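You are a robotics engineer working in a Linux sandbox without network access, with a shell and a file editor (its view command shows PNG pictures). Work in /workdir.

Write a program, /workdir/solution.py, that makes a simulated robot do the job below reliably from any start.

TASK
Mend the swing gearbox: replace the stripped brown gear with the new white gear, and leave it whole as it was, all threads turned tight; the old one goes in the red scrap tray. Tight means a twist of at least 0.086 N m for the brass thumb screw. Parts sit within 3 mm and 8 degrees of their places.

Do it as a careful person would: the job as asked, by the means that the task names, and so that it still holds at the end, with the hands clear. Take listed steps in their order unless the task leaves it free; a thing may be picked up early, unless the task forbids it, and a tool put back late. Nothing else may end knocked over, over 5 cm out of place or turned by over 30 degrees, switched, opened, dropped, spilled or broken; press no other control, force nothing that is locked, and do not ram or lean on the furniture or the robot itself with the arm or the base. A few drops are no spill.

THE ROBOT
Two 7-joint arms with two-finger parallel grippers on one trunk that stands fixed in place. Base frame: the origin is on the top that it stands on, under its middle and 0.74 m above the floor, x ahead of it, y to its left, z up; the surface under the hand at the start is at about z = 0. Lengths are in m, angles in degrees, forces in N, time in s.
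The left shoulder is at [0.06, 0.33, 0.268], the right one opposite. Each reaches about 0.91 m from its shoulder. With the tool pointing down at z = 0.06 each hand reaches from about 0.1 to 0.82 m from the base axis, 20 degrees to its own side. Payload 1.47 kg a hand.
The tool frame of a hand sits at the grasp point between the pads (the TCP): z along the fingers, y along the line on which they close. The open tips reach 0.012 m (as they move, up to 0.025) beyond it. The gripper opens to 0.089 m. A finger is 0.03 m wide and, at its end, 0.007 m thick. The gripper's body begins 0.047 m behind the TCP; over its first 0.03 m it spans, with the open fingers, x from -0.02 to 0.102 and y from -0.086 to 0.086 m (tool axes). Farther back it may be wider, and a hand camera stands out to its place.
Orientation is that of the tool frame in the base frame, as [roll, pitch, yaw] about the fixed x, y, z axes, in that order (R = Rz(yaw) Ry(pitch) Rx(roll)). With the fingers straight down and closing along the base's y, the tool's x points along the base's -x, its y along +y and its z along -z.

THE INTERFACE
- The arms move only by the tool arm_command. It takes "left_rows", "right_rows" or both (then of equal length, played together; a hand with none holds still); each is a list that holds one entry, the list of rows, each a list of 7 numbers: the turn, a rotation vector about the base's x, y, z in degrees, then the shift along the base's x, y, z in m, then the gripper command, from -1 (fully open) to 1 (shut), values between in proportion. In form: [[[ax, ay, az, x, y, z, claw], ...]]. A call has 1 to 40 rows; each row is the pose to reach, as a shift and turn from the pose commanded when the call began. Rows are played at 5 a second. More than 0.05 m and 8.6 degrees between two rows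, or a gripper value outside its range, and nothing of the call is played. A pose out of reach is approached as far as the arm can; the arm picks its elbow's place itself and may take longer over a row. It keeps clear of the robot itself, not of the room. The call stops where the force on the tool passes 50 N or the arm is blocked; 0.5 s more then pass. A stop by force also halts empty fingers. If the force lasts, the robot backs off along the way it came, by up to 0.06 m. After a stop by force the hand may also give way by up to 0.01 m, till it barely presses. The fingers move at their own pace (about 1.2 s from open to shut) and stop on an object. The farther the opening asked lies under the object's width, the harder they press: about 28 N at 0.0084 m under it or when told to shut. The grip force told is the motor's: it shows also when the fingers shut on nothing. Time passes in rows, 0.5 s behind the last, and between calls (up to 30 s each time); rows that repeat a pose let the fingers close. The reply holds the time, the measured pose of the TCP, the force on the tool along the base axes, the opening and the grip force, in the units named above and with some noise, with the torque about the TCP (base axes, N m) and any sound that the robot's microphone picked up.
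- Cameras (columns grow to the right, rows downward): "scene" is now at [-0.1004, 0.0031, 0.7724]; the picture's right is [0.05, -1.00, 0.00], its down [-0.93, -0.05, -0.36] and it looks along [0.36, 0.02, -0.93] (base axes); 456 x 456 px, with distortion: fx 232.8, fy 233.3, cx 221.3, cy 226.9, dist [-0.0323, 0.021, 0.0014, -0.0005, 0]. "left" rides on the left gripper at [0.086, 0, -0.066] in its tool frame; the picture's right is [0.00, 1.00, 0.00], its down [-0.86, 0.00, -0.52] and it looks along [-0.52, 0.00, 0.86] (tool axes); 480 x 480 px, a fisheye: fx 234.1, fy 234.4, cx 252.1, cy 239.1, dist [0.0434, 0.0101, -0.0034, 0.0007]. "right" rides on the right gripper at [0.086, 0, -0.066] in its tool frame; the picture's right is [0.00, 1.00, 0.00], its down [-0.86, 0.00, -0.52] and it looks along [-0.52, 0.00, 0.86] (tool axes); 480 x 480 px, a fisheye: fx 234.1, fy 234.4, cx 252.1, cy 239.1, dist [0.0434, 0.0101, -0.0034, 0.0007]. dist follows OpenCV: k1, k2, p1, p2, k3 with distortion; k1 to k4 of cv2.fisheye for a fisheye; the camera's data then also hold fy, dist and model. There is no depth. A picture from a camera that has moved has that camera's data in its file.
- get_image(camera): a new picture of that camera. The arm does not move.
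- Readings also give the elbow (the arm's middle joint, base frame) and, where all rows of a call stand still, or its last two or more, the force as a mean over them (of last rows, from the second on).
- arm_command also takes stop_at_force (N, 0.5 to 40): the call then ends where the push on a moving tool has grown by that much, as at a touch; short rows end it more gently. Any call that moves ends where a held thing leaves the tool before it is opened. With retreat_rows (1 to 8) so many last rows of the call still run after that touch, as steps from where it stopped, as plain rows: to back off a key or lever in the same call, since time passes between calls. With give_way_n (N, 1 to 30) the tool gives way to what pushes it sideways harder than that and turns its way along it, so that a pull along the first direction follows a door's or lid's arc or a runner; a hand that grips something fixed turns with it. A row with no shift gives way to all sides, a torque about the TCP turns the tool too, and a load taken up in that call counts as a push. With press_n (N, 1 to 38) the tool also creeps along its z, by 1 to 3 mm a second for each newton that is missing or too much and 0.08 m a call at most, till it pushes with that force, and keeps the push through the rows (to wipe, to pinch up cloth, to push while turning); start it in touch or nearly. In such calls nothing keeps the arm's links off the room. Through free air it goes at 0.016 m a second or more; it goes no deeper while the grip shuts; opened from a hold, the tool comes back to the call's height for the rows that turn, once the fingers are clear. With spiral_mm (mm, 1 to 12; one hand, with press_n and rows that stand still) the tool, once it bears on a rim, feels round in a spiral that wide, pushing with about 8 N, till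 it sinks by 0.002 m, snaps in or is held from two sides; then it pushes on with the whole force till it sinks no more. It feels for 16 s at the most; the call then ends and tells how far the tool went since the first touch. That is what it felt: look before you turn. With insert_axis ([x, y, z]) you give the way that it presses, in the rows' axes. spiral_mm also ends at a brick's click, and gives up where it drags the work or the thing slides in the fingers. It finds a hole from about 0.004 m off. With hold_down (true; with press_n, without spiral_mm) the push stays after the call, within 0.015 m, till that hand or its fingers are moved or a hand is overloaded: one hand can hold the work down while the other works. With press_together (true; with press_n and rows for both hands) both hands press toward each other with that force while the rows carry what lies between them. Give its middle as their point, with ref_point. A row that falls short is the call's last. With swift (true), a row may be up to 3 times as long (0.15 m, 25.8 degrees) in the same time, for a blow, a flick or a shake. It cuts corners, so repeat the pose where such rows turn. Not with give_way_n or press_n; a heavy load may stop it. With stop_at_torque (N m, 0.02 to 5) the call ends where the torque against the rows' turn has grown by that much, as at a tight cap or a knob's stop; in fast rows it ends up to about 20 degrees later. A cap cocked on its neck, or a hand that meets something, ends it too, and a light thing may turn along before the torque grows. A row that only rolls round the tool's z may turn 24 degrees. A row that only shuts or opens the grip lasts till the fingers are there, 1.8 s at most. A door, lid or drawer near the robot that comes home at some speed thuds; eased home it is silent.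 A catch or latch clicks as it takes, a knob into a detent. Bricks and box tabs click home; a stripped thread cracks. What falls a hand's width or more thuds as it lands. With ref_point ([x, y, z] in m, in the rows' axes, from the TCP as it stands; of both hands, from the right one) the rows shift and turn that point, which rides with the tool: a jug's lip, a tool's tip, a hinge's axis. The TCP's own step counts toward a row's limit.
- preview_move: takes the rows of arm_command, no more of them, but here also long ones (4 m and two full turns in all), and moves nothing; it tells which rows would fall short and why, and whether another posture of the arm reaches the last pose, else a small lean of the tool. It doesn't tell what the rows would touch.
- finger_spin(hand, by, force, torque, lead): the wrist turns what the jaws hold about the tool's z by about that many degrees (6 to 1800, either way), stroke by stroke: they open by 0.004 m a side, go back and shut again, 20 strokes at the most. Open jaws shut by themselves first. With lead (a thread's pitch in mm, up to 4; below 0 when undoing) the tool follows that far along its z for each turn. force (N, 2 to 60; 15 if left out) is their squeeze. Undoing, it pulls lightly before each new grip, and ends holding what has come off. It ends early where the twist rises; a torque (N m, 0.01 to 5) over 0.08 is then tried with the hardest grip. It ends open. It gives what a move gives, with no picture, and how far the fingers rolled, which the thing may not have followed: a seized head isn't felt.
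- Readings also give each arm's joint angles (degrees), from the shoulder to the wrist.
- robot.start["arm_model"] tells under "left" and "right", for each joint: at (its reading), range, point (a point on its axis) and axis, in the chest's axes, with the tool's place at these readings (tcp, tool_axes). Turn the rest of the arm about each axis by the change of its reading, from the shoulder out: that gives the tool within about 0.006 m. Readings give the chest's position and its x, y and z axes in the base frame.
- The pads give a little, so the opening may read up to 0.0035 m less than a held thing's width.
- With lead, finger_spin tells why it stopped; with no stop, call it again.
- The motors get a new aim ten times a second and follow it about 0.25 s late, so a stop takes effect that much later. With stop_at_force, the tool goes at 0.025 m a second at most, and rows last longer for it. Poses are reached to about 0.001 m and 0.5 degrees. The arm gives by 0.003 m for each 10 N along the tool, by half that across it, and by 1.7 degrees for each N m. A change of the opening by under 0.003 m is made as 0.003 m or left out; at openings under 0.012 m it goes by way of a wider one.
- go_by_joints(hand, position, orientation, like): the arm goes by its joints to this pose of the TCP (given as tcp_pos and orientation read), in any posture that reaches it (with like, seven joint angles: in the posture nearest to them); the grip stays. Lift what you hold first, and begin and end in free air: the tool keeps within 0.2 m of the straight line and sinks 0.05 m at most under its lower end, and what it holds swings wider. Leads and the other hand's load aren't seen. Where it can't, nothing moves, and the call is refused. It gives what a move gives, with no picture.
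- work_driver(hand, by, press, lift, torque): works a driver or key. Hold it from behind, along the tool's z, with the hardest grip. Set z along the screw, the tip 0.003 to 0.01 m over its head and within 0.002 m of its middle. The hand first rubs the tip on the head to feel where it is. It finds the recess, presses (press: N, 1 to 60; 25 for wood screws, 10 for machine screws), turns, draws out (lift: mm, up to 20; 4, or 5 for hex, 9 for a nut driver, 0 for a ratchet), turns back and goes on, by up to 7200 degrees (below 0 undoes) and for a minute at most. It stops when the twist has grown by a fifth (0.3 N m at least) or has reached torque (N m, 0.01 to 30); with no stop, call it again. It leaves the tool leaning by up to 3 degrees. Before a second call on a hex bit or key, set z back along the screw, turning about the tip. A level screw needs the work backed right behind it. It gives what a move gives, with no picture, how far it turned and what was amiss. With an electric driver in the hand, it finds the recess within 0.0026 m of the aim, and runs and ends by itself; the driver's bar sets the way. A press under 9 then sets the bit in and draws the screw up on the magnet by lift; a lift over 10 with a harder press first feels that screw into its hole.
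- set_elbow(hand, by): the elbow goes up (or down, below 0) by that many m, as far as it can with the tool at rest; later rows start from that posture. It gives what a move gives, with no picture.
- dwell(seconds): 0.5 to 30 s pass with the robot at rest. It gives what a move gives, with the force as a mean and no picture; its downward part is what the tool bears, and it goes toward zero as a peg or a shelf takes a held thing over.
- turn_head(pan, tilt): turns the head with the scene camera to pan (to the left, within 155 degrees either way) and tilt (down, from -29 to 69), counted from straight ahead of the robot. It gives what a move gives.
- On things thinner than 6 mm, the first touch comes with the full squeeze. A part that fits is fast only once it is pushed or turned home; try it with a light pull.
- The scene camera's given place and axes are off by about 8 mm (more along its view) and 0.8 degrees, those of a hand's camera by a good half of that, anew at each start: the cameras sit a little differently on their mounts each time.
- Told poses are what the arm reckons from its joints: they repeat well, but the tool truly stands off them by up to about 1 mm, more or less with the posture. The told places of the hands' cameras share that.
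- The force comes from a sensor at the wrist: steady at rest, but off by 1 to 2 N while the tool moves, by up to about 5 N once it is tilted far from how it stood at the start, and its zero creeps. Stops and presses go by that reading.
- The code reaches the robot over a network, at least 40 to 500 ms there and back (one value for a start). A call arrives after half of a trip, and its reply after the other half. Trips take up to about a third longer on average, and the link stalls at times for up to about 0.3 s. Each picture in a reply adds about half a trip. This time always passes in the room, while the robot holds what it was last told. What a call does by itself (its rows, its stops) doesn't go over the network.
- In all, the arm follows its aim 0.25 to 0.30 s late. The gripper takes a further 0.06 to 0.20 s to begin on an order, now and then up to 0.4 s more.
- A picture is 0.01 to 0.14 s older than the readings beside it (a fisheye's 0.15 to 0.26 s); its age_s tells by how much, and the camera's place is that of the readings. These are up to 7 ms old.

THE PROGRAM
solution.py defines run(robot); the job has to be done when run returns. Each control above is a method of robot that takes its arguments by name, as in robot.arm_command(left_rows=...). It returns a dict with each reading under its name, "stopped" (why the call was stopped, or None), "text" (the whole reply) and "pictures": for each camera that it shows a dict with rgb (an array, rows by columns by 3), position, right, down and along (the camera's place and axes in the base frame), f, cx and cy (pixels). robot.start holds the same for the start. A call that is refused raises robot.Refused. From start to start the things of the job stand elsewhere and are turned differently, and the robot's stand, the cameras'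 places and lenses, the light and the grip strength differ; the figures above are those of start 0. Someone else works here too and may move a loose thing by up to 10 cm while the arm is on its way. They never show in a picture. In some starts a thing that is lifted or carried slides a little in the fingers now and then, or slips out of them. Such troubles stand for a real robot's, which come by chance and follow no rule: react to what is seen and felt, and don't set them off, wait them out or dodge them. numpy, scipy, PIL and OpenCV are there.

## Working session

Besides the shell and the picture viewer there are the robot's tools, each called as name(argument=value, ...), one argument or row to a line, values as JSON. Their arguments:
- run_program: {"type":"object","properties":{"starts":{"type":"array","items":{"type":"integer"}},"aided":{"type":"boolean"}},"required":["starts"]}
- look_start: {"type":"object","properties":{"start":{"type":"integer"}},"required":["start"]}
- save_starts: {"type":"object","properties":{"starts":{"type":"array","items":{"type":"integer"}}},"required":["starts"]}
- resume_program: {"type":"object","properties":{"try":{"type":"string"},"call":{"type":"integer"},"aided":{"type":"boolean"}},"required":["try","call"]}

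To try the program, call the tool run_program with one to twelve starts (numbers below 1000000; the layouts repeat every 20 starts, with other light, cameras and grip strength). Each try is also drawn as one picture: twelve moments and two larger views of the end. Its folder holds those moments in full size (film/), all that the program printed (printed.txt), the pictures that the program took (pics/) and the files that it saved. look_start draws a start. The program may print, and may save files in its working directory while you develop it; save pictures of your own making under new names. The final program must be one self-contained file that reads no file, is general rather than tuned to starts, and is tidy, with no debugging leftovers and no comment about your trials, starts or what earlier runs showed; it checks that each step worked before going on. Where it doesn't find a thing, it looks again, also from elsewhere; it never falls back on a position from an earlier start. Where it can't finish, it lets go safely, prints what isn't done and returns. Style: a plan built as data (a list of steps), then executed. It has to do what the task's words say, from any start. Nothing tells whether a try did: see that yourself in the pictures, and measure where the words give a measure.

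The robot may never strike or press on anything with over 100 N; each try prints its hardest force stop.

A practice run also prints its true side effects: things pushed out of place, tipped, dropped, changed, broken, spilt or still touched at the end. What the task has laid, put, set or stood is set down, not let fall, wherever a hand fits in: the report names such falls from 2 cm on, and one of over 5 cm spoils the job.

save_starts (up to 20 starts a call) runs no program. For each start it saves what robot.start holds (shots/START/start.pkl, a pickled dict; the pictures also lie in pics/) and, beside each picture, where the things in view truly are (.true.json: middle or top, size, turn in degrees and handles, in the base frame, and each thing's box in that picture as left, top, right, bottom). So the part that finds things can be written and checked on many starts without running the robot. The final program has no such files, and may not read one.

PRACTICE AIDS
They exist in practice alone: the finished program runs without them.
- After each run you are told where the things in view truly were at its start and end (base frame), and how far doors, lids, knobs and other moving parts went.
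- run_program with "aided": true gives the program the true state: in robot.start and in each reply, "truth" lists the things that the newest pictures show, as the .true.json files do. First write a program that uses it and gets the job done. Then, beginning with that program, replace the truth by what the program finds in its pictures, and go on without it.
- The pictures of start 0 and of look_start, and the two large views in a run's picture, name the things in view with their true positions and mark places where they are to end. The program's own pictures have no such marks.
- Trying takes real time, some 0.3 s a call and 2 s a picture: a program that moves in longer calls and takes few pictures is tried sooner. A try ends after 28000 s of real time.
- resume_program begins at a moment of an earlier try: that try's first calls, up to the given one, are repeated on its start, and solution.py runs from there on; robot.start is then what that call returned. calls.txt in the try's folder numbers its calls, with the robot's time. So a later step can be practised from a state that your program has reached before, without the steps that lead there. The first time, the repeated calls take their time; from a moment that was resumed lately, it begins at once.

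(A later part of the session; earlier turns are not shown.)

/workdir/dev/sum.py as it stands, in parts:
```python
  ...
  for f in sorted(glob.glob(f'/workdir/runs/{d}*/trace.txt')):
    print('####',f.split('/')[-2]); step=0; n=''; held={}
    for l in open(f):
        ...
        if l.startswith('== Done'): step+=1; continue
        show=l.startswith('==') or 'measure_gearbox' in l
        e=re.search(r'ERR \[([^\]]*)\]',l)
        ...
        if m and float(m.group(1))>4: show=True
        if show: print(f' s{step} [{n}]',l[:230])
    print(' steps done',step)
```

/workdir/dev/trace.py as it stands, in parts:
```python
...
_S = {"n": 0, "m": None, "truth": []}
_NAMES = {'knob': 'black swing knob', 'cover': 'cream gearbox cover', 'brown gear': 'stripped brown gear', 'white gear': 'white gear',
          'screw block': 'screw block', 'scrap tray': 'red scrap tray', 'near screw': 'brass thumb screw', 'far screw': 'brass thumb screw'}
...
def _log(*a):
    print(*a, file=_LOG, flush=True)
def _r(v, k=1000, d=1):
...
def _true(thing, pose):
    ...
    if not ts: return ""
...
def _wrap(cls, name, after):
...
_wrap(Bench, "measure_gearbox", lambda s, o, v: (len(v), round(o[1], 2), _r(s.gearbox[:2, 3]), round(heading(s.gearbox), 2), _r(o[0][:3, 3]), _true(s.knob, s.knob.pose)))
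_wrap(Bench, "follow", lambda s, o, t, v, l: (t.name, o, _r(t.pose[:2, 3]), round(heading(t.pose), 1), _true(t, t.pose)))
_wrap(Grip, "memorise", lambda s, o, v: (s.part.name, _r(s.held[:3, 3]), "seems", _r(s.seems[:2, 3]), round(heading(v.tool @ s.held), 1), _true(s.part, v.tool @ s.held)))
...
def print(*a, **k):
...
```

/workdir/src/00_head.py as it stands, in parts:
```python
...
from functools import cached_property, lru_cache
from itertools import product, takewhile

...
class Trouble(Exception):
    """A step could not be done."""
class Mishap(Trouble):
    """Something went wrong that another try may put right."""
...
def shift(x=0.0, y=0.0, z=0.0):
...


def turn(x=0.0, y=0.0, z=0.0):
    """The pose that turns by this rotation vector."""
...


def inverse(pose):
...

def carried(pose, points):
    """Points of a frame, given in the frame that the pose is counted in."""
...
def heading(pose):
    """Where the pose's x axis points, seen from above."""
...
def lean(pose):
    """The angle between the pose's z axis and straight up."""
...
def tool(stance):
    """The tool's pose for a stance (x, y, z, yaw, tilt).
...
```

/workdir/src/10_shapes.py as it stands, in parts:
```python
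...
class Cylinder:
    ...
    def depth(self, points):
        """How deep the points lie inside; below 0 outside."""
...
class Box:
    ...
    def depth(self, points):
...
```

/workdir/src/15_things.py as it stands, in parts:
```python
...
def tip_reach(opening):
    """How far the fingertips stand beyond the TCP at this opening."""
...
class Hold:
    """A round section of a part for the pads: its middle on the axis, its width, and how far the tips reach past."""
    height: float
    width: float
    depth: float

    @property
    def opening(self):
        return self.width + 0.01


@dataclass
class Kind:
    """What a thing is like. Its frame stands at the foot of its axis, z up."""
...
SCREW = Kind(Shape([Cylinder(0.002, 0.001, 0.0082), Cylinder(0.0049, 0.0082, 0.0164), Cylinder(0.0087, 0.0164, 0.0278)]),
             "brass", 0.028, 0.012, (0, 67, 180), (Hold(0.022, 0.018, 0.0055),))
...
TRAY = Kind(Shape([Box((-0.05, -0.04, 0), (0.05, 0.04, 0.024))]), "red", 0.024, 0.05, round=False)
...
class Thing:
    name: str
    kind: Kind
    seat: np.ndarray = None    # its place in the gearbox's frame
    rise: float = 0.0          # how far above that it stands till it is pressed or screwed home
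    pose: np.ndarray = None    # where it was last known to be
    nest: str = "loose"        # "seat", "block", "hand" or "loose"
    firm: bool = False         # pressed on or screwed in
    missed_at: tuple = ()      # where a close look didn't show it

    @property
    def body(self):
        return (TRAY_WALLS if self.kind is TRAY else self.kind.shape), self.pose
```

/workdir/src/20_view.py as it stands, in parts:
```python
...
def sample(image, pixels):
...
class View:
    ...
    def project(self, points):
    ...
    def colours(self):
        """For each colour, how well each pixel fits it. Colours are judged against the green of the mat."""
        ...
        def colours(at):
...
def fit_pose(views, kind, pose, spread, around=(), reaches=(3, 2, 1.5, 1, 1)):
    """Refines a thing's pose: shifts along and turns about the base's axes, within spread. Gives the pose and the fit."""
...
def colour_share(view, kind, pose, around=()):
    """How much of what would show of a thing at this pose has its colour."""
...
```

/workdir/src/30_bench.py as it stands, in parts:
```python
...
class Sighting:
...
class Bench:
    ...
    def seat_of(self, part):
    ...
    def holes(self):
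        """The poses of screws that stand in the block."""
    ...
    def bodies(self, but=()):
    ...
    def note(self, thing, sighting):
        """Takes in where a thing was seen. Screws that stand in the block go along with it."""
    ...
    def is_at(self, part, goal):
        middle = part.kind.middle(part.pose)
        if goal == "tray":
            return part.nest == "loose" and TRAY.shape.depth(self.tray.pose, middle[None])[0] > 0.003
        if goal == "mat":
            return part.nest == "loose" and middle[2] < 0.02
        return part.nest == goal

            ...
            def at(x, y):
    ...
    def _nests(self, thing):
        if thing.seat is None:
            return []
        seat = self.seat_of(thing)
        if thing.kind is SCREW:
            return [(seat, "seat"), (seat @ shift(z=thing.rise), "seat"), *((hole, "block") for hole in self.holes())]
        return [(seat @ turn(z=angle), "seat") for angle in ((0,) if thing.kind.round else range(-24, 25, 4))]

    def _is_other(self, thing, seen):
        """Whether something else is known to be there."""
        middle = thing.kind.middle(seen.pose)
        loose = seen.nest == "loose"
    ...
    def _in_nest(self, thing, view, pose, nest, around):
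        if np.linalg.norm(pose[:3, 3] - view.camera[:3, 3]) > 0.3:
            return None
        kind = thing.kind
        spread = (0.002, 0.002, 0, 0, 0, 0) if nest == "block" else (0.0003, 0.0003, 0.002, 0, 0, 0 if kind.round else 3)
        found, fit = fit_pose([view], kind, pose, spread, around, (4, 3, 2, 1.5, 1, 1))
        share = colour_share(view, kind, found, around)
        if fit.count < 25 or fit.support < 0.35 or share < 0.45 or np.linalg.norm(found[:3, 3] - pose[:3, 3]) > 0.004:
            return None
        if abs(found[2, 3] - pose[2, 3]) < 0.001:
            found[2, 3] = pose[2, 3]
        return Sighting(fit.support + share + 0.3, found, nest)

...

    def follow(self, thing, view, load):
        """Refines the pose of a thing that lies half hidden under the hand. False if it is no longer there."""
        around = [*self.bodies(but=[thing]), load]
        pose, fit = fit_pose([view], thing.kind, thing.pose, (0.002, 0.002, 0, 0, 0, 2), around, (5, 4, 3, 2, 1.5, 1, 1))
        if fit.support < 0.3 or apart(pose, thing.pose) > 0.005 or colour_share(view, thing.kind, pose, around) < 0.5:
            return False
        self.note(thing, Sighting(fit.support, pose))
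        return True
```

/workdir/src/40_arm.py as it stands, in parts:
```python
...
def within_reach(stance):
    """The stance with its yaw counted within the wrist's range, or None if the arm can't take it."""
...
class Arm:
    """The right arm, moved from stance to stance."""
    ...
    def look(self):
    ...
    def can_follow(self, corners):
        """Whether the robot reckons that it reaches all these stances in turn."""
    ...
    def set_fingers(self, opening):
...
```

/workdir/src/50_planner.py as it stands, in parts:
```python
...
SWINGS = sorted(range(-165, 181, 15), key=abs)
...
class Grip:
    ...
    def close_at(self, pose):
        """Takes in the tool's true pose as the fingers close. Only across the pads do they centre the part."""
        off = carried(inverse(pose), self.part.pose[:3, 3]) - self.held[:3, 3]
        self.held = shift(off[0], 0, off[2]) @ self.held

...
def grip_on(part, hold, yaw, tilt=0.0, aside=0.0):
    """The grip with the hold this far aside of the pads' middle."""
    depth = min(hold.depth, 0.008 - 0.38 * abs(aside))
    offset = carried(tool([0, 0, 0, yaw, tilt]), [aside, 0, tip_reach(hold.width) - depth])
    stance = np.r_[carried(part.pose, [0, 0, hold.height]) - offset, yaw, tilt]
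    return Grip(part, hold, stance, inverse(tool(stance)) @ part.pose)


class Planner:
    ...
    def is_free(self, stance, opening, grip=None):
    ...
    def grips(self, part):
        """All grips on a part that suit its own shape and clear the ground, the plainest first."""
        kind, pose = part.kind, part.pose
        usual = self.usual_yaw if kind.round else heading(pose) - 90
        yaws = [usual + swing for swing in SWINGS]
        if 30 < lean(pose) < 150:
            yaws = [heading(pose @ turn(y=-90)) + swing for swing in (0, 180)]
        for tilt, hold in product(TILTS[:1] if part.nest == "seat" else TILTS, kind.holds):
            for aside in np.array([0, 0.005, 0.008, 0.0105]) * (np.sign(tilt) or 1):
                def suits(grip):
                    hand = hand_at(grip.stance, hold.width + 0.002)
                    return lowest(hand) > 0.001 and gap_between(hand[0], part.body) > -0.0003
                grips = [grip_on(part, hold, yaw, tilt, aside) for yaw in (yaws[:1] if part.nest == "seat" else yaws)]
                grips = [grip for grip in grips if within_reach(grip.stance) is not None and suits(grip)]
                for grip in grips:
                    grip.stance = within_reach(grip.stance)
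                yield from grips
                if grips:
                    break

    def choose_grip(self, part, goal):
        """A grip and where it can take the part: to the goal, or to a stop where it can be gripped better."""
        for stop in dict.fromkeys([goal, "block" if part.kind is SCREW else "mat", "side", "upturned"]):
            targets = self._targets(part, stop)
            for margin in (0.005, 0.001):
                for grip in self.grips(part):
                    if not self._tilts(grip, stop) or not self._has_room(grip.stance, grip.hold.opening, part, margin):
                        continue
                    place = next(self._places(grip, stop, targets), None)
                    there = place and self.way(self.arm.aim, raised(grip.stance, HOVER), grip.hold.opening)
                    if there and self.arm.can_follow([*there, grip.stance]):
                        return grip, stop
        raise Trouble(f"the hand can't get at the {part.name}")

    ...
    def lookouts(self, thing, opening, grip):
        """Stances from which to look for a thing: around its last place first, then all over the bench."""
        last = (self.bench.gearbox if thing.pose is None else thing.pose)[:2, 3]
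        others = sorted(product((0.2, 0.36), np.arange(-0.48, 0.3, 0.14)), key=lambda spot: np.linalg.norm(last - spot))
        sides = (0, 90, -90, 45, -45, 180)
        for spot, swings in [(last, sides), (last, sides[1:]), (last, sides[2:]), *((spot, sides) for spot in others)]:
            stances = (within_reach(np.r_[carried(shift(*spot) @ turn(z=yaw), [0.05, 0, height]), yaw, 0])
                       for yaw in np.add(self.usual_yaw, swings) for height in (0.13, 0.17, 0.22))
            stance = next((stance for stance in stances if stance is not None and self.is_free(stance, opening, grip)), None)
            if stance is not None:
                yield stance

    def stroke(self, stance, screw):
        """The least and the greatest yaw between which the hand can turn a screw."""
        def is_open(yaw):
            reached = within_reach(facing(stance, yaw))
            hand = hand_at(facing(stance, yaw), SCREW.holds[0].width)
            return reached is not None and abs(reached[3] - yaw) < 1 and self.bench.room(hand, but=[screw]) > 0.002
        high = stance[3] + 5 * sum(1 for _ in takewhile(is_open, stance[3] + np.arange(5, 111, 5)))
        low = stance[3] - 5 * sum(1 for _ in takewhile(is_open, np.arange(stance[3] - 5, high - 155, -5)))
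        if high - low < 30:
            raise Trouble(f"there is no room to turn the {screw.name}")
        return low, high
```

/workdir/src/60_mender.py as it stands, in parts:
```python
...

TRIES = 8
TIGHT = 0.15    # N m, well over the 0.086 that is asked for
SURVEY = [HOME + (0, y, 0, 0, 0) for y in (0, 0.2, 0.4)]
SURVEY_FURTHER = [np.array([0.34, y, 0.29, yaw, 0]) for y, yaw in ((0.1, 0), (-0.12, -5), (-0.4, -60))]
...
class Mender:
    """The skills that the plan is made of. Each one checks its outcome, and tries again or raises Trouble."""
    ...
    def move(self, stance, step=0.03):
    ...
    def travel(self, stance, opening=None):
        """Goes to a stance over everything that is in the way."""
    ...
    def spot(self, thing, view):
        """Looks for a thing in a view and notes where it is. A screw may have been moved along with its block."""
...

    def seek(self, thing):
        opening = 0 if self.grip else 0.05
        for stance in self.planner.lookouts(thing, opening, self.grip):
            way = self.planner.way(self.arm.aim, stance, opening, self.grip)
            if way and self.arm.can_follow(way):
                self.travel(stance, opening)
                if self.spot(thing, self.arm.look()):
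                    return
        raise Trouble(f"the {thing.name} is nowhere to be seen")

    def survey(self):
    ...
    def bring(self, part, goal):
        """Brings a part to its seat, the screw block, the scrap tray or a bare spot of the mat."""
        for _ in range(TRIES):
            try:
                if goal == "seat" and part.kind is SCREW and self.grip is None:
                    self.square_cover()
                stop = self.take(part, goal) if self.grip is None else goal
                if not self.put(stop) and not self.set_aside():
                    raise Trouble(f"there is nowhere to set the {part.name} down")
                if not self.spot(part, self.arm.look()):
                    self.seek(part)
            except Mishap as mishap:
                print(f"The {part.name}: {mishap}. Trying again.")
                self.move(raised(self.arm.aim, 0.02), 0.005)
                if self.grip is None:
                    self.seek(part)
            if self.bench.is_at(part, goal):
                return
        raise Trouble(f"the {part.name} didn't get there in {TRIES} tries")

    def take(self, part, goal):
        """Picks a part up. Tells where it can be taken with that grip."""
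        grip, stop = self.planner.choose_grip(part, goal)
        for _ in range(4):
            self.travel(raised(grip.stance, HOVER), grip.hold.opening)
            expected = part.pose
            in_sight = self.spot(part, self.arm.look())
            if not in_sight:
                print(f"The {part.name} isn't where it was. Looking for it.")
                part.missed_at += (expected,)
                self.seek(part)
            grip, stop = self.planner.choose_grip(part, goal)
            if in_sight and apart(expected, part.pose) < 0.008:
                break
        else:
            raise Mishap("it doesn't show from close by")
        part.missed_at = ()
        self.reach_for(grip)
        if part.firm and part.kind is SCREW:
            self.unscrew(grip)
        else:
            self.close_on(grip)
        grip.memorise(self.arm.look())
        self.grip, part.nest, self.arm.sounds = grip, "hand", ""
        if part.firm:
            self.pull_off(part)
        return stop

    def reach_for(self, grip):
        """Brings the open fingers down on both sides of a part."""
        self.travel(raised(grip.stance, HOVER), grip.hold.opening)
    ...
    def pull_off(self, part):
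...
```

```bash
cd /workdir; python3 - <<'EOF'
s=open('dev/sum.py').read()
s=s.replace("step=0; n=''; held={}","step=0; n=''; held={}; last={}")
s=s.replace("        if show: print","""        m=re.search(r"find (.*) (loose|block|seat) merit \\S+ at \\[([^\\]]*)\\]",l)
        if m:
            p=[float(x) for x in m.group(3).split(',')]; k=m.group(1)
            if k in last and step>0 and max(abs(a-b) for a,b in zip(p,last[k]))>8: show=True; l+=' MOVED from '+str(last[k])
            if step>0 or float(l.split('merit ')[1].split()[0])>last.get(k+'m',0): last[k]=p; last[k+'m']=float(l.split('merit ')[1].split()[0])
        m=re.search(r"memorise \\S+ \\('([^']*)'",l)
        if m: last.pop(m.group(1),None)
        if show: print""")
open('dev/sum.py','w').write(s)
EOF
python3 dev/sum.py 012 013 014 | grep "MOVED\|###"; grep "find white gear" runs/014_start{16,18,5,10}/trace.txt | grep -v None | awk '{m=$7; if (m<1.45) print}' | cut -c1-170
```

```text
#### 012_start0
#### 013_start13
#### 013_start3
#### 014_start10
#### 014_start14
#### 014_start16
#### 014_start18
#### 014_start5
#### 014_start9
runs/014_start16/trace.txt:  find white gear loose merit 1.12 at [327.0, 110.5, 17.7] lean 90 heading 4.5 ERR [237.0, 271.5, 4.7] true yaw 130.0 tilt 0
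runs/014_start18/trace.txt:  find white gear loose merit 1.37 at [327.0, -248.3, 15.1] lean 109 heading 94.7 ERR [0.0, -5.6, -2.1] true yaw -69.0 tilt 0
runs/014_start18/trace.txt:  find white gear loose merit 1.22 at [320.0, -133.0, 87.7] lean 90 heading 179.1 ERR [-20.9, 122.3, 74.7] true yaw -69.0 tilt 0
runs/014_start5/trace.txt:  find white gear loose merit 1.39 at [155.3, -12.6, 12.7] lean 90 heading -142.6 ERR [-0.0, -1.5, -0.3] true yaw 167.0 tilt 0
runs/014_start5/trace.txt:  find white gear loose merit 1.37 at [614.0, -222.8, 15.1] lean 109 heading -118.6 ERR [474.9, -193.0, -2.1] true yaw 167.0 tilt 0
runs/014_start5/trace.txt:  find white gear loose merit 1.14 at [654.2, -225.9, 15.1] lean 109 heading -113.4 ERR [514.1, -195.6, -2.1] true yaw 167.0 tilt 0
runs/014_start10/trace.txt:  find white gear loose merit 1.15 at [483.7, -432.5, 12.7] lean 90 heading 135.1 ERR [11.5, -435.3, -0.3] true yaw 28.0 tilt 0
```

```bash
cd /workdir; cat > dev/ed.py <<'EOF'
def sub(f,a,b,n=1):
    f='/workdir/'+f; s=open(f).read(); assert s.count(a)>=1,(f,a); assert n!=1 or s.count(a)==1,(f,a,s.count(a)); open(f,'w').write(s.replace(a,b))
EOF
cd dev; python3 - <<'EOF'
from ed import sub
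sub('src/15_things.py','''    nest: str = "loose"        # "seat", "block", "hand" or "loose"
''','''    nest: str = "loose"        # "seat", "block", "hand", "loose", or "fallen": loose in a pose measured from several sides
''')
sub('src/30_bench.py','''        middle = part.kind.middle(part.pose)
        if goal == "tray":
            return part.nest == "loose" and TRAY.shape.depth(self.tray.pose, middle[None])[0] > 0.003
        if goal == "mat":
            return part.nest == "loose" and middle[2] < 0.02
''','''        middle = part.kind.middle(part.pose)
        if goal == "tray":
            return TRAY.shape.depth(self.tray.pose, middle[None])[0] > 0.003
        if goal == "mat":
            return middle[2] < 0.02
''')
sub('src/30_bench.py','''        seat = self.seat_of(thing)
        if thing.kind is SCREW:
            return [(seat, "seat"), (seat @ shift(z=thing.rise), "seat"), *((hole, "block") for hole in self.holes())]
        return [(seat @ turn(z=angle), "seat") for angle in ((0,) if thing.kind.round else range(-24, 25, 4))]
''','''        seat = self.seat_of(thing)
        nests = [(seat @ turn(z=angle), "seat") for angle in ((0,) if thing.kind.round else range(-24, 25, 4))]
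        if thing.kind is SCREW:
            nests += [(seat @ shift(z=thing.rise), "seat"), *((hole, "block") for hole in self.holes())]
        if thing.nest == "fallen":
            nests.append((thing.pose, "fallen"))
        return nests
''')
sub('src/30_bench.py','''        spread = (0.002, 0.002, 0, 0, 0, 0) if nest == "block" else (0.0003, 0.0003, 0.002, 0, 0, 0 if kind.round else 3)
''','''        spread = (0.0003, 0.0003, 0.002, 0, 0, 0 if kind.round else 3) if nest == "seat" else (0.002, 0.002, 0, 0, 0, 0)
''')
sub('src/30_bench.py','''    def follow(self, thing, view, load):''','''    def find_fallen(self, part, views):
        """The pose of a part that may lie any way round, from close views on several sides; None if they don't show it."""
        kind, around = part.kind, self.bodies(but=[part])
        steps = np.arange(-0.016, 0.017, 0.002)
        points = kind.middle(part.pose) + np.stack(np.meshgrid(steps, steps, 1.5 * steps), axis=-1).reshape(-1, 3)
        agreed = np.ones(len(points))
        for view in views:
            blur = 0.4 * kind.radius * view.focal[0] / np.linalg.norm(kind.middle(part.pose) - view.camera[:3, 3])
            agreed *= 0.1 + sample(cv2.GaussianBlur(view.colours[kind.colour], (0, 0), blur), view.project(points)[None])[0]
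        middle = shift(*points[agreed.argmax()])

        def fitted(pose, reaches):
            pose, fit = fit_pose(views, kind, pose, (0.003, 0.003, 0.003, 12, 12, 12), around, reaches)
            share = np.mean([colour_share(view, kind, pose, around) for view in views])
            return Sighting(fit.support * (fit.count > 50) + share, pose, "fallen")

        starts = [middle @ turn(z=azimuth) @ turn(y=angle) @ shift(z=-kind.height / 2) for angle in range(0, 181, 22)
                  for azimuth in np.linspace(0, 360, int(1 + 14 * np.sin(np.radians(angle))), endpoint=False)]
        if not kind.round:
            starts = [part.pose @ turn(x, y, z) for x, y, z in product((-20, 0, 20), (-20, 0, 20), (-15, 0, 15))]
        rough = sorted((fitted(pose, (6, 4, 2)) for pose in [part.pose, *starts]), key=lambda seen: -seen.merit)
        best = max((fitted(seen.pose, (3, 2, 1.5, 1, 1)) for seen in rough[:8]), key=lambda seen: seen.merit)
        return best if best.merit > 1.1 else None

    def follow(self, thing, view, load):''')
sub('src/50_planner.py','''        off = carried(inverse(pose), self.part.pose[:3, 3]) - self.held[:3, 3]
''','''        middle = [0, 0, self.hold.height]
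        off = carried(inverse(pose) @ self.part.pose, middle) - carried(self.held, middle)
''')
sub('src/50_planner.py','''    """The grip with the hold this far aside of the pads' middle."""''','''    """The grip with the hold this far aside of the pads' middle. The pads square the part's axis to their faces."""''')
sub('src/50_planner.py','''    return Grip(part, hold, stance, inverse(tool(stance)) @ part.pose)
''','''    held = inverse(tool(stance)) @ part.pose
    squared = turn(*np.degrees(np.cross(held[:3, 2], held[:3, 2] * (1, 0, 1))))
    return Grip(part, hold, stance, shift(*offset_in_tool) @ squared @ shift(*-offset_in_tool) @ held)
''')
sub('src/50_planner.py','''    offset = carried(tool([0, 0, 0, yaw, tilt]), [aside, 0, tip_reach(hold.width) - depth])
    stance = np.r_[carried(part.pose, [0, 0, hold.height]) - offset, yaw, tilt]
''','''    pinch = shift(aside, 0, tip_reach(hold.width) - depth)
    stance = np.r_[carried(part.pose, [0, 0, hold.height]) - (tool([0, 0, 0, yaw, tilt]) @ pinch)[:3, 3], yaw, tilt]
''')
sub('src/50_planner.py','shift(*offset_in_tool) @ squared @ shift(*-offset_in_tool) @ held','pinch @ squared @ inverse(pinch) @ held')
sub('src/50_planner.py','''        usual = self.usual_yaw if kind.round else heading(pose) - 90
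        yaws = [usual + swing for swing in SWINGS]
        if 30 < lean(pose) < 150:
            yaws = [heading(pose @ turn(y=-90)) + swing for swing in (0, 180)]
''','''        slant = np.hypot(*pose[:2, 2])
        first = heading(pose @ turn(y=-90)) if slant > 0.1 else self.usual_yaw if kind.round else heading(pose) - 90
        yaws = [first + swing for swing in SWINGS if slant * abs(np.sin(np.radians(swing))) < 0.2]
''')
sub('src/50_planner.py','''    def stroke(self, stance, screw):''','''    def side_views(self, part, opening):
        """Stances close over a part, from which the camera looks at it from different sides."""
        for swing in (0, 90, -90, 180, 45, -45, 135, -135):
            stances = (within_reach(np.r_[part.kind.middle(part.pose) + (0, 0, height), self.usual_yaw + swing, 0])
                       for height in (0.07, 0.1, 0.13, 0.16))
            yield from islice((stance for stance in stances if stance is not None and self.is_free(stance, opening)), 1)

    def stroke(self, stance, screw):''')
sub('src/50_planner.py','''            stance = next((stance for stance in stances if stance is not None and self.is_free(stance, opening, grip)), None)
            if stance is not None:
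                yield stance
''','''            yield from islice((stance for stance in stances if stance is not None and self.is_free(stance, opening, grip)), 1)
''')
sub('src/00_head.py','import product, takewhile','import islice, product, takewhile')
sub('src/50_planner.py','''        raise Trouble(f"the hand can't get at the {part.name}")''','''        raise Mishap("the hand can't get at it")''')
sub('src/60_mender.py','''    def seek(self, thing):
        opening = 0 if self.grip else 0.05
        for stance in self.planner.lookouts(thing, opening, self.grip):
            way = self.planner.way(self.arm.aim, stance, opening, self.grip)
            if way and self.arm.can_follow(way):
                self.travel(stance, opening)
                if self.spot(thing, self.arm.look()):
                    return
        raise Trouble(f"the {thing.name} is nowhere to be seen")
''','''    def views_from(self, stances, opening):
        """Goes to each of these stances that can be reached, and gives the view from there."""
        for stance in stances:
            way = self.planner.way(self.arm.aim, stance, opening, self.grip)
            if way and self.arm.can_follow(way):
                self.travel(stance, opening)
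                yield self.arm.look()

    def seek(self, thing):
        opening = 0 if self.grip else LOOKING
        for view in self.views_from(self.planner.lookouts(thing, opening, self.grip), opening):
            if self.spot(thing, view) and (self.grip or thing.is_plain or self.examine(thing)):
                return
        raise Trouble(f"the {thing.name} is nowhere to be seen")

    def examine(self, part):
        """Measures a part that doesn't plainly stand on the mat. False if it turns out not to be there."""
        views = list(islice(self.views_from(self.planner.side_views(part, LOOKING), LOOKING), 3))
        seen = self.bench.find_fallen(part, views) if len(views) > 1 else None
        if seen is None:
            part.missed_at += (part.pose,)
        else:
            self.bench.note(part, seen)
        return seen is not None

    def locate(self, part):
        """Looks for a part from here, and from elsewhere if need be. Tells whether the one look was enough."""
        if self.spot(part, self.arm.look()) and part.is_plain:
            return True
        self.seek(part)
        return False
''')
sub('src/15_things.py','''    @property
    def body(self):''','''    @property
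    def is_plain(self):
        """Whether one view is enough to tell how it stands."""
        return self.nest != "loose" or lean(self.pose) < 1 and self.pose[2, 3] < 0.005

    @property
    def body(self):''')
sub('src/60_mender.py','''TRIES = 8
''','''TRIES = 8
LOOKING = 0.05  # an opening at which the fingers hide little
''')
sub('src/60_mender.py','''                if not self.spot(part, self.arm.look()):
                    self.seek(part)
            except''','''                self.locate(part)
            except''')
sub('src/60_mender.py','''            if not self.spot(part, self.arm.look()):
                self.seek(part)
            if part.nest != "seat" or''','''            self.locate(part)
            if part.nest != "seat" or''')
sub('src/60_mender.py','''            in_sight = self.spot(part, self.arm.look())
            if not in_sight:
                print(f"The {part.name} isn't where it was. Looking for it.")
                part.missed_at += (expected,)
                self.seek(part)
            grip''','''            in_sight = self.locate(part)
            grip''')
sub('src/60_mender.py','''        if self.spot(part, self.arm.look()) and part.is_plain:
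            return True
        self.seek(part)
''','''        if not self.spot(part, self.arm.look()):
            print(f"The {part.name} isn't where it was. Looking for it.")
            part.missed_at += (part.pose,)
        elif part.is_plain:
            return True
        self.seek(part)
''')
sub('src/60_mender.py','''        if part.firm:
            self.pull_off(part)
        return stop
''','''        if part.firm:
            self.pull_off(part)
        elif 5 < lean(part.pose) < 45:
            self.move(self.arm.aim + np.r_[0.012 * part.pose[:3, 2], 0, 0], 0.003)
        return stop
''')
sub('dev/trace.py','''_wrap(Bench, "follow",''','''_wrap(Bench, "find_fallen", lambda s, o, t, v: (t.name, len(v), o and f"merit {o.merit:.2f} at {_r(t.kind.middle(o.pose))} lean {lean(o.pose):.0f} az {heading(o.pose @ turn(y=-90)):.0f} {_true(t, o.pose)}"))
_wrap(Bench, "follow",''')
EOF
cat > drops.py <<'EOF'

# ======================================================================== development: lets things fall on purpose
_D = {"rng": None, "left": None, "carry": None, "step": 0}
_DROP_SHARE = 0.6
_go0 = Arm.go
def _go(self, stance, step=0.03, **options):
    m = _S["m"]
    if _D["rng"] is None:
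        _D["rng"] = np.random.default_rng(int(abs(self.robot.start["pictures"]["right"]["f"]) * 1000) + int(_time.time()) % 100000)
    if m.grip is not None and not options and stance[2] > 0.06:
        if _D["carry"] is not m.grip:
            _D["carry"] = m.grip
            fresh = _D.get("last") != _D["step"]
            _D["left"] = _D["rng"].uniform(0.03, 0.3) if fresh and _D["rng"].random() < _DROP_SHARE else np.inf
        length = np.linalg.norm((stance - self.aim)[:3])
        if length > _D["left"]:
            _go0(self, self.aim + (stance - self.aim) * _D["left"] / length, step)
            part = m.grip.part; at = self.pose @ m.grip.held
            self.set_fingers(m.grip.hold.width + 0.012); self.set_fingers(0)
            r = self.robot.get_image(camera="right"); _S["n"] += 1; _S["truth"] = r.get("truth", [])
            ts = [t for t in _S["truth"] if t.get("name") == _NAMES[part.name] and "centre" in t]
            _log("== DROP", part.name, "from", _r(at[:3, 3], d=0), "rel", _r(at[:3, 3] - m.bench.gearbox[:3, 3], d=0), "->", [(_r(t["centre"], d=0), t["tilt"]) for t in ts])
            _D["left"], _D["last"] = np.inf, _D["step"]
            return True
        _D["left"] -= length
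    return _go0(self, stance, step, **options)
Arm.go = _go
_bring0 = Mender.bring
def _bring(self, *a):
    _D["step"] += 1
    return _bring0(self, *a)
Mender.bring = _bring
EOF
sed -i "s/show=l.startswith('==') or 'measure_gearbox' in l/show=l.startswith('==') or 'measure_gearbox' in l or 'find_fallen' in l/" sum.py
cd ..; dev/build.sh dev/trace.py dev/drops.py
```

```text
1783 solution.py
```

run_program(
  starts=[1,2,4,6],
  aided=true,
)

```text
start 1: the program ran to its end; ended at 388 s after 209 calls; force stops 0; side effects: none; picture: runs/015_start1/film.png
truly, at the start (base frame, m): white gear middle [0.42, -0.003, 0.013], turned -106.0 degrees; cream gearbox cover middle [0.323, -0.033, 0.081], turned -90.0 degrees; brass thumb screw middle [0.283, -0.02, 0.081], turned -90.0 degrees; brass thumb screw middle [0.363, -0.02, 0.081], turned -90.0 degrees; black swing knob middle [0.323, -0.02, 0.105], turned -90.0 degrees; red scrap tray top [0.208, 0.029, 0.004], turned -142.0 degrees; leaflet middle [0.624, 0.011, 0.133], turned -87.0 degrees; screw block middle [0.368, -0.255, 0.009], turned -90.0 degrees; black dimmer knob middle [0.353, 0.395, 0.008], turned -90.0 degrees; red scrap tray middle [0.208, 0.029, 0.012], turned -142.0 degrees; cream fan regulator middle [0.273, 0.425, 0.02], turned -90.0 degrees; blue regulator knob middle [0.353, 0.455, 0.008], turned -55.0 degrees
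truly, at the end (base frame, m): white gear middle [0.42, -0.003, 0.013], turned -106.0 degrees; cream gearbox cover middle [0.323, -0.034, 0.081], turned -89.0 degrees; brass thumb screw middle [0.368, -0.277, 0.024], turned 103.0 degrees; brass thumb screw middle [0.367, -0.094, 0.007], turned -173.0 degrees; black swing knob middle [0.223, -0.086, 0.01], turned -90.0 degrees; red scrap tray top [0.208, 0.029, 0.004], turned -142.0 degrees; screw block middle [0.368, -0.255, 0.009], turned -90.0 degrees; white socket module middle [0.273, 0.51, 0.015], turned -90.0 degrees; cream fan regulator middle [0.273, 0.425, 0.02], turned -90.0 degrees; leaflet middle [0.624, 0.011, 0.133], turned -87.0 degrees; grey dimmer module middle [0.353, 0.52, 0.02], turned -90.0 degrees; red scrap tray middle [0.208, 0.029, 0.012], turned -142.0 degrees; blue regulator knob middle [0.353, 0.455, 0.008], turned -55.0 degrees; black dimmer knob middle [0.353, 0.395, 0.008], turned -90.0 degrees; fan switchboard middle [0.333, 0.7, 0.023], turned -90.0 degrees
28 90 213 The far screw: it slipped out of the fingers. Trying again.
The far screw: the hand can't get at it. Trying again.
The far screw: the hand can't get at it. Trying again.
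The far screw: the hand can't get at it. Trying again.
The far screw: the hand can't get at it. Trying again.
The far screw: the hand can't get at it. Trying again.
The far screw: the hand can't get at it. Trying again.
The far screw: the hand can't get at it. Trying again.
Stopped: the far screw didn't get there in 8 tries.
Not done: take the far screw out; lift the cover off; put the brown gear in the scrap tray; fit the white gear; put the cover on; put the far screw in; start the far screw's thread; put the near screw in; start the near screw's thread; tighten the near screw; tighten the far screw; put the knob on; press the knob home; check the work.

start 2: the program ran to its end; ended at 709 s after 420 calls; force stops 0; side effects: none; picture: runs/015_start2/film.png
truly, at the start (base frame, m): white gear middle [0.186, -0.126, 0.013], turned -101.0 degrees; cream gearbox cover middle [0.323, -0.133, 0.081], turned -90.0 degrees; brass thumb screw middle [0.283, -0.12, 0.081], turned -90.0 degrees; brass thumb screw middle [0.363, -0.12, 0.081], turned -90.0 degrees; black swing knob middle [0.323, -0.12, 0.105], turned -90.0 degrees; red scrap tray top [0.303, 0.135, 0.004], turned -90.0 degrees; screw block middle [0.368, -0.355, 0.009], turned -90.0 degrees; leaflet middle [0.573, -0.05, 0.133], turned -81.0 degrees; red scrap tray middle [0.303, 0.135, 0.012], turned -90.0 degrees; black dimmer knob middle [0.353, 0.295, 0.008], turned -90.0 degrees; cream fan regulator middle [0.273, 0.325, 0.02], turned -90.0 degrees; blue regulator knob middle [0.353, 0.355, 0.008], turned -55.0 degrees
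truly, at the end (base frame, m): black crank gear middle [0.323, -0.144, 0.055], turned -90.0 degrees; white gear middle [0.308, -0.123, 0.081], turned -86.0 degrees; cream gearbox cover middle [0.166, 0.034, 0.009], turned -89.0 degrees; brass thumb screw middle [0.369, -0.333, 0.024], turned 108.0 degrees; brass thumb screw middle [0.37, -0.376, 0.024], turned 146.0 degrees; black swing knob middle [0.218, -0.059, 0.01], turned -90.0 degrees; stripped brown gear middle [0.304, 0.135, 0.015], turned 152.0 degrees; red scrap tray top [0.303, 0.135, 0.004], turned -90.0 degrees; white socket module middle [0.273, 0.41, 0.015], turned -90.0 degrees; screw block middle [0.369, -0.355, 0.009], turned -90.0 degrees; fan switchboard middle [0.333, 0.6, 0.023], turned -90.0 degrees; grey dimmer module middle [0.353, 0.42, 0.02], turned -90.0 degrees; cream fan regulator middle [0.273, 0.325, 0.02], turned -90.0 degrees; blue regulator knob middle [0.353, 0.355, 0.008], turned -55.0 degrees; black dimmer knob middle [0.353, 0.295, 0.008], turned -90.0 degrees; cream duct ring middle [0.173, -0.87, 0.017], turned -90.0 degrees
30 89 209 The far screw: it slipped out of the fingers. Trying again.
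437 472 The brown gear: it slipped out of the fingers. Trying again.
579 The white gear: it slipped out of the fingers. Trying again.
Stopped: the white gear is nowhere to be seen.
Not done: fit the white gear; put the cover on; put the far screw in; start the far screw's thread; put the near screw in; start the near screw's thread; tighten the near screw; tighten the far screw; put the knob on; press the knob home; check the work.

start 4: the program ran to its end; ended at 859 s after 497 calls; force stops 0; side effects: gb worn was dropped, not set down; picture: runs/015_start4/film.png
truly, at the start (base frame, m): white gear middle [0.251, -0.268, 0.013], turned -141.0 degrees; cream gearbox cover middle [0.323, -0.183, 0.081], turned -90.0 degrees; brass thumb screw middle [0.283, -0.17, 0.081], turned -90.0 degrees; brass thumb screw middle [0.363, -0.17, 0.081], turned -90.0 degrees; black swing knob middle [0.323, -0.17, 0.105], turned -90.0 degrees; red scrap tray top [0.303, 0.085, 0.004], turned -90.0 degrees; leaflet middle [0.564, -0.167, 0.133], turned -83.0 degrees; red scrap tray middle [0.303, 0.085, 0.012], turned -90.0 degrees; screw block middle [0.368, -0.405, 0.009], turned -90.0 degrees; black dimmer knob middle [0.353, 0.245, 0.008], turned -90.0 degrees
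truly, at the end (base frame, m): black crank gear middle [0.323, -0.194, 0.055], turned -90.0 degrees; white gear middle [0.251, -0.268, 0.013], turned -141.0 degrees; cream gearbox cover middle [0.233, -0.099, 0.02], turned -107.0 degrees; brass thumb screw middle [0.368, -0.384, 0.024], turned -109.0 degrees; brass thumb screw middle [0.369, -0.428, 0.024], turned 122.0 degrees; black swing knob middle [0.209, -0.144, 0.01], turned -85.0 degrees; stripped brown gear middle [0.276, 0.021, 0.013], turned -55.0 degrees; red scrap tray top [0.303, 0.085, 0.004], turned -90.0 degrees; red scrap tray middle [0.303, 0.085, 0.012], turned -90.0 degrees; fan switchboard middle [0.333, 0.55, 0.023], turned -90.0 degrees; leaflet middle [0.564, -0.167, 0.133], turned -83.0 degrees; white socket module middle [0.273, 0.36, 0.015], turned -90.0 degrees; grey dimmer module middle [0.353, 0.37, 0.02], turned -90.0 degrees; black dimmer knob middle [0.353, 0.245, 0.008], turned -90.0 degrees; cream fan regulator middle [0.273, 0.275, 0.02], turned -90.0 degrees; blue regulator knob middle [0.353, 0.305, 0.008], turned -55.0 degrees
34 94 The near screw: it slipped out of the fingers. Trying again.
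The near screw: the fingers didn't close on it. Trying again.
The near screw: the fingers didn't close on it. Trying again.
581 706 The cover: it slipped out of the fingers. Trying again.
733 The brown gear: it slipped out of the fingers. Trying again.
The brown gear: the hand can't get at it. Trying again.
The brown gear: the hand can't get at it. Trying again.
The brown gear: the hand can't get at it. Trying again.
The brown gear: the hand can't get at it. Trying again.
The brown gear: the hand can't get at it. Trying again.
The brown gear: the hand can't get at it. Trying again.
The brown gear: the hand can't get at it. Trying again.
Stopped: the brown gear didn't get there in 8 tries.
Not done: put the brown gear in the scrap tray; fit the white gear; put the cover on; put the far screw in; start the far screw's thread; put the near screw in; start the near screw's thread; tighten the near screw; tighten the far screw; put the knob on; press the knob home; check the work.

start 6: the program ran to its end; ended at 417 s after 199 calls; force stops 0; side effects: none; picture: runs/015_start6/film.png
truly, at the start (base frame, m): white gear middle [0.373, -0.099, 0.013], turned -129.0 degrees; cream gearbox cover middle [0.273, -0.083, 0.081], turned -90.0 degrees; brass thumb screw middle [0.233, -0.07, 0.081], turned -90.0 degrees; brass thumb screw middle [0.313, -0.07, 0.081], turned -90.0 degrees; black swing knob middle [0.273, -0.07, 0.105], turned -90.0 degrees; red scrap tray top [0.253, 0.185, 0.004], turned -90.0 degrees; leaflet middle [0.512, 0.051, 0.133], turned -91.0 degrees; red scrap tray middle [0.253, 0.185, 0.012], turned -90.0 degrees; screw block middle [0.318, -0.305, 0.009], turned -90.0 degrees; black dimmer knob middle [0.303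, 0.345, 0.008], turned -90.0 degrees
truly, at the end (base frame, m): white gear middle [0.373, -0.099, 0.013], turned -129.0 degrees; cream gearbox cover middle [0.274, -0.083, 0.081], turned -90.0 degrees; brass thumb screw middle [0.319, -0.327, 0.024], turned -106.0 degrees; brass thumb screw middle [0.311, -0.141, 0.007], turned 172.0 degrees; black swing knob middle [0.169, -0.02, 0.01], turned -90.0 degrees; red scrap tray top [0.253, 0.185, 0.004], turned -90.0 degrees; screw block middle [0.318, -0.305, 0.009], turned -90.0 degrees; white socket module middle [0.223, 0.46, 0.015], turned -90.0 degrees; grey dimmer module middle [0.303, 0.47, 0.02], turned -90.0 degrees; cream fan regulator middle [0.223, 0.375, 0.02], turned -90.0 degrees; blue regulator knob middle [0.303, 0.405, 0.008], turned -55.0 degrees; fan switchboard middle [0.283, 0.65, 0.023], turned -90.0 degrees; leaflet middle [0.512, 0.051, 0.133], turned -91.0 degrees; black dimmer knob middle [0.303, 0.345, 0.008], turned -90.0 degrees
32 96 238 The far screw: it slipped out of the fingers. Trying again.
The far screw: the hand can't get at it. Trying again.
The far screw: the hand can't get at it. Trying again.
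The far screw: the hand can't get at it. Trying again.
The far screw: the hand can't get at it. Trying again.
The far screw: the hand can't get at it. Trying again.
The far screw: the hand can't get at it. Trying again.
The far screw: the hand can't get at it. Trying again.
Stopped: the far screw didn't get there in 8 tries.
Not done: take the far screw out; lift the cover off; put the brown gear in the scrap tray; fit the white gear; put the cover on; put the far screw in; start the far screw's thread; put the near screw in; start the near screw's thread; tighten the near screw; tighten the far screw; put the knob on; press the knob home; check the work.
```

```bash
cd /workdir; python3 dev/sum.py 015 | grep -v "find [a-z ]* None\|can't get at\|left the tool" | cut -c1-210 | awk '{k=$3 $4 $5 $6; c[k]++; if (c[k]<=3 || /DROP|####/) print; if (/####/) delete c}'
```

```text
#### 015_start1
 s0 [21]   measure_gearbox (1.3s) (6, 0.8, [323.0, -19.3], -0.22, [4.9, 3.1, 3.9], 'ERR [0.0, 0.7, 0.0] true yaw -90.0 tilt 0')
 s3  [160] t328.1 arm_command n2  p[363.6, -101.4, 144.6] o[179.7, 0.0, 168.0] F[-0.3, 0.2, 0.6] Tz-0.03 w0.0296 heard: thud
 s3 [161] == DROP far screw from [364.0, -102.0, 103.0] rel [41.0, -82.0, 103.0] -> [([368.0, -277.0, 24.0], 0), ([367.0, -94.0, 7.0], 67)]
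 s3 [161] == The far screw: it slipped out of the fingers. Trying again.
 s3 [179]   find_fallen (3.6s) ('far screw', 3, 'merit 1.59 at [367.2, -93.4, 6.7] lean 72 az 91 ERR [0.2, 0.6, -0.3] true yaw -173.0 tilt 67')
 s3 [208] == Stopped: the far screw didn't get there in 8 tries.
 s3 [208] == Not done: take the far screw out; lift the cover off; put the brown gear in the scrap tray; fit the white gear; put the cover on; put the far screw in; start the far screw's thread; put the near sc
 steps done 3
#### 015_start2
 s0 [21]   measure_gearbox (1.2s) (6, 0.77, [323.3, -120.2], 0.15, [-1.4, 2.7, 4.5], 'ERR [0.3, -0.2, 0.0] true yaw -90.0 tilt 0')
 s3  [145] t316.4 arm_command n2  p[364.6, -202.2, 144.8] o[-179.9, 0.3, 157.8] F[0.3, -0.1, 0.7] Tz0.0 w0.0295 heard: thud
 s3 [146] == DROP far screw from [365.0, -203.0, 103.0] rel [42.0, -82.0, 103.0] -> [([369.0, -333.0, 24.0], 0), ([366.0, -201.0, 14.0], 0)]
 s3 [146] == The far screw: it slipped out of the fingers. Trying again.
 s3 [153]   find far screw loose merit 1.47 at [371.0, -336.1, 39.4] lean 67 heading 99.7 ERR [-0.2, 9.6, 20.9] true yaw 107.0 tilt 0
 s3 [163]   find_fallen (3.5s) ('far screw', 3, 'merit 1.72 at [368.5, -333.7, 24.1] lean 4 az 37 ERR [-0.5, -0.7, 0.1] true yaw 107.0 tilt 0')
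 s3 [168]   find far screw loose merit 1.35 at [366.1, -342.2, 39.4] lean 67 heading 79.9 ERR [-0.6, 3.4, 20.9] true yaw 107.0 tilt 0
 s3 [172]   find far screw loose merit 1.38 at [368.5, -332.8, 65.8] lean 180 heading 180.0 ERR [-0.5, 0.2, 27.8] true yaw 107.0 tilt 0 MOVED from [366.1, -342.2, 39.4]
 s3 [182]   find_fallen (3.5s) ('far screw', 3, 'merit 1.75 at [369.3, -333.7, 24.6] lean 3 az 98 ERR [0.3, -0.7, 0.6] true yaw 107.0 tilt 0')
 s3 [205]   find_fallen (3.7s) ('far screw', 3, 'merit 1.67 at [366.2, -202.2, 13.5] lean 3 az 99 ERR [0.2, -1.2, -0.5] true yaw -155.0 tilt 0')
 s5  [277] t495.9 arm_command n2  p[303.7, 80.0, 174.5] o[179.9, -0.3, 90.0] F[-0.1, 0.0, 0.2] Tz0.0 w0.0251 heard: thud
 s5 [278] == DROP brown gear from [304.0, 81.0, 133.0] rel [-19.0, 201.0, 133.0] -> []
 s5 [278] == The brown gear: it slipped out of the fingers. Trying again.
 s5 [284]   find brown gear loose merit 1.45 at [237.9, -211.3, 15.1] lean 109 heading -138.2 ERR [0.1, -0.1, -0.1] true yaw 105.0 tilt 109
 s5 [299]   find_fallen (3.8s) ('brown gear', 3, 'merit 1.65 at [247.3, -203.3, 12.2] lean 107 az 44 ERR [0.3, -0.3, 1.2] true yaw 105.0 tilt 109')
 s5 [341]   find_fallen (3.9s) ('brown gear', 3, 'merit 1.54 at [304.3, 133.8, 14.8] lean 107 az 91 ERR [0.3, -1.2, -0.2] true yaw 152.0 tilt 109')
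 s6 [358] == DROP white gear from [295.0, -121.0, 121.0] rel [-28.0, -1.0, 121.0] -> [([308.0, -123.0, 81.0], 32)]
 s6 [358] == The white gear: it slipped out of the fingers. Trying again.
 s6 [364]   find white gear loose merit 1.13 at [644.3, -338.3, 15.1] lean 109 heading -119.5 ERR [342.4, -204.6, -70.1] true yaw -86.0 tilt 32
 s6 [368]   find white gear loose merit 1.15 at [599.9, 282.1, 15.1] lean 109 heading 132.6 ERR [300.2, 396.0, -70.1] true yaw -86.0 tilt 32 MOVED from [644.3, -338.3, 15.1]
 s6 [419] == Stopped: the white gear is nowhere to be seen.
 s6 [419] == Not done: fit the white gear; put the cover on; put the far screw in; start the far screw's thread; put the near screw in; start the near screw's thread; tighten the near screw; tighten the far scr
 steps done 6
#### 015_start4
 s0 [21]   measure_gearbox (1.1s) (6, 0.82, [323.2, -170.1], 0.09, [3.3, 1.1, -2.5], 'ERR [0.2, -0.1, 0.0] true yaw -90.0 tilt 0')
 s2  [96] t212.6 arm_command n2  p[316.5, -280.8, 160.7] o[179.9, 0.3, 151.8] F[0.0, 0.2, 0.1] Tz0.0 w0.0296 heard: thud
 s2 [97] == DROP near screw from [317.0, -281.0, 119.0] rel [-7.0, -111.0, 119.0] -> [([316.0, -281.0, 14.0], 0), ([363.0, -170.0, 81.0], 0)]
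 s2 [97] == The near screw: it slipped out of the fingers. Trying again.
 s2 [104]   find near screw loose merit 1.53 at [309.3, -302.2, 1.6] lean 67 heading 70.1 ERR [-2.3, -9.1, -6.9] true yaw 173.0 tilt 0
 s2 [114]   find_fallen (3.6s) ('near screw', 3, 'merit 1.34 at [315.9, -281.3, 30.0] lean 179 az 158 ERR [-0.1, -0.3, 16.0] true yaw 173.0 tilt 0')
 s2 [118]   find near screw fallen merit 1.87 at [316.7, -281.6, 44.0] lean 179 heading -179.9 ERR [0.4, -0.5, 16.0] true yaw 173.0 tilt 0
 s2 [127]   memorise (0.0s) ('near screw', [-9.4, 0.0, -0.5], 'seems', [-1.7, -0.2], -179.9, 'ERR [0.5, -0.8, 15.7] true yaw 173.0 tilt 1')
 s2 [132]   update (0.4s) ('near screw', [-9.4, 0.0, 15.5], 'lean', 110.2, -51.9, 'ERR [0.3, -3.2, -2.1] true yaw -63.0 tilt 68')
 s2 [138]   sink (0.0s) (np.True_, [-0.0, 0.3, -3.2])
 s2 [141]   find near screw loose merit 1.54 at [320.2, -280.1, 1.6] lean 67 heading -90.4 ERR [0.1, 0.0, -1.9] true yaw 0.0 tilt 90
 s2 [145]   find near screw loose merit 1.65 at [320.3, -282.4, 1.6] lean 67 heading -90.9 ERR [0.1, -2.3, -1.9] true yaw 0.0 tilt 90
 s2 [155]   find_fallen (3.5s) ('near screw', 3, 'merit 1.69 at [320.0, -293.7, 8.9] lean 91 az -88 ERR [-0.0, -0.7, -0.1] true yaw 0.0 tilt 90')
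 s2 [198]   find_fallen (3.7s) ('near screw', 3, 'merit 1.37 at [321.1, -286.2, 15.9] lean 160 az 119 ERR [2.1, 3.8, 6.9] true yaw -180.0 tilt 90')
 s2 [204]   find near screw fallen merit 1.69 at [323.7, -290.3, 29.0] lean 160 heading -76.5 ERR [2.3, 4.0, 6.9] true yaw -180.0 tilt 90
 s2 [212] == The near screw: the fingers didn't close on it. Trying again.
 s2 [217]   find near screw fallen merit 1.74 at [323.7, -290.1, 29.0] lean 160 heading -76.5 ERR [-1.7, 4.1, 6.9] true yaw -175.0 tilt 90
 s2 [230] == The near screw: the fingers didn't close on it. Trying again.
 s2 [257]   find_fallen (3.6s) ('near screw', 3, 'merit 1.58 at [321.4, -290.7, 8.4] lean 82 az 97 ERR [0.4, 0.3, -0.6] true yaw -174.0 tilt 90')
 s2 [293]   find_fallen (3.6s) ('near screw', 3, 'merit 1.72 at [220.8, -54.6, 9.4] lean 88 az -89 ERR [-0.2, -0.6, 0.4] true yaw 0.0 tilt 90')
 s2 [330]   find_fallen (3.7s) ('near screw', 3, 'merit 1.66 at [219.8, -51.9, 7.0] lean 70 az -88 ERR [-0.2, -0.9, 0.0] true yaw -62.0 tilt 68')
 s4 [437] == DROP cover from [251.0, -97.0, 132.0] rel [-73.0, 73.0, 132.0] -> [([233.0, -98.0, 20.0], 16)]
 s4 [437] == The cover: it slipped out of the fingers. Trying again.
 s4 [443]   find cover loose merit 1.53 at [238.7, -86.3, 0.0] lean 0 heading -17.8 ERR [1.6, -1.0, -11.5] true yaw -107.0 tilt 16
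 s5  [460] t756.4 arm_command n2  p[303.9, 26.2, 175.0] o[180.0, 0.0, 90.0] F[-0.4, 0.1, 0.3] Tz-0.01 w0.0252 heard: thud
 s5 [461] == DROP brown gear from [304.0, 26.0, 133.0] rel [-19.0, 196.0, 133.0] -> [([276.0, 21.0, 13.0], 0)]
 s5 [461] == The brown gear: it slipped out of the fingers. Trying again.
 s5 [467]   find brown gear loose merit 1.30 at [276.7, 20.7, 0.0] lean 0 heading 0.0 ERR [0.7, -0.3, 0.0] true yaw -55.0 tilt 0
 s5 [472]   find brown gear loose merit 1.46 at [276.6, 20.9, 0.0] lean 0 heading 0.0 ERR [0.6, -0.1, 0.0] true yaw -55.0 tilt 0
 s5 [476]   find brown gear loose merit 1.47 at [276.4, 21.0, 0.0] lean 0 heading 0.0 ERR [0.4, -0.0, 0.0] true yaw -55.0 tilt 0
 s5 [496] == Stopped: the brown gear didn't get there in 8 tries.
 s5 [496] == Not done: put the brown gear in the scrap tray; fit the white gear; put the cover on; put the far screw in; start the far screw's thread; put the near screw in; start the near screw's thread; tight
 steps done 5
#### 015_start6
 s0 [21]   measure_gearbox (1.2s) (6, 0.82, [273.1, -70.2], -0.04, [3.4, 0.6, -5.0], 'ERR [0.1, -0.2, 0.0] true yaw -90.0 tilt 0')
 s3  [150] t347.9 arm_command n2  p[314.7, -152.0, 144.7] o[179.9, 0.3, 168.2] F[0.2, -0.1, 0.3] Tz-0.01 w0.0296 heard: thud
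 s3 [151] == DROP far screw from [315.0, -152.0, 103.0] rel [42.0, -82.0, 103.0] -> [([319.0, -327.0, 24.0], 0), ([311.0, -141.0, 7.0], 68)]
 s3 [151] == The far screw: it slipped out of the fingers. Trying again.
 s3 [169]   find_fallen (3.6s) ('far screw', 3, 'merit 1.65 at [310.3, -141.2, 6.0] lean 69 az 98 ERR [-0.7, -0.2, -1.0] true yaw 172.0 tilt 68')
 s3 [198] == Stopped: the far screw didn't get there in 8 tries.
 s3 [198] == Not done: take the far screw out; lift the cover off; put the brown gear in the scrap tray; fit the white gear; put the cover on; put the far screw in; start the far screw's thread; put the near sc
 steps done 3
```

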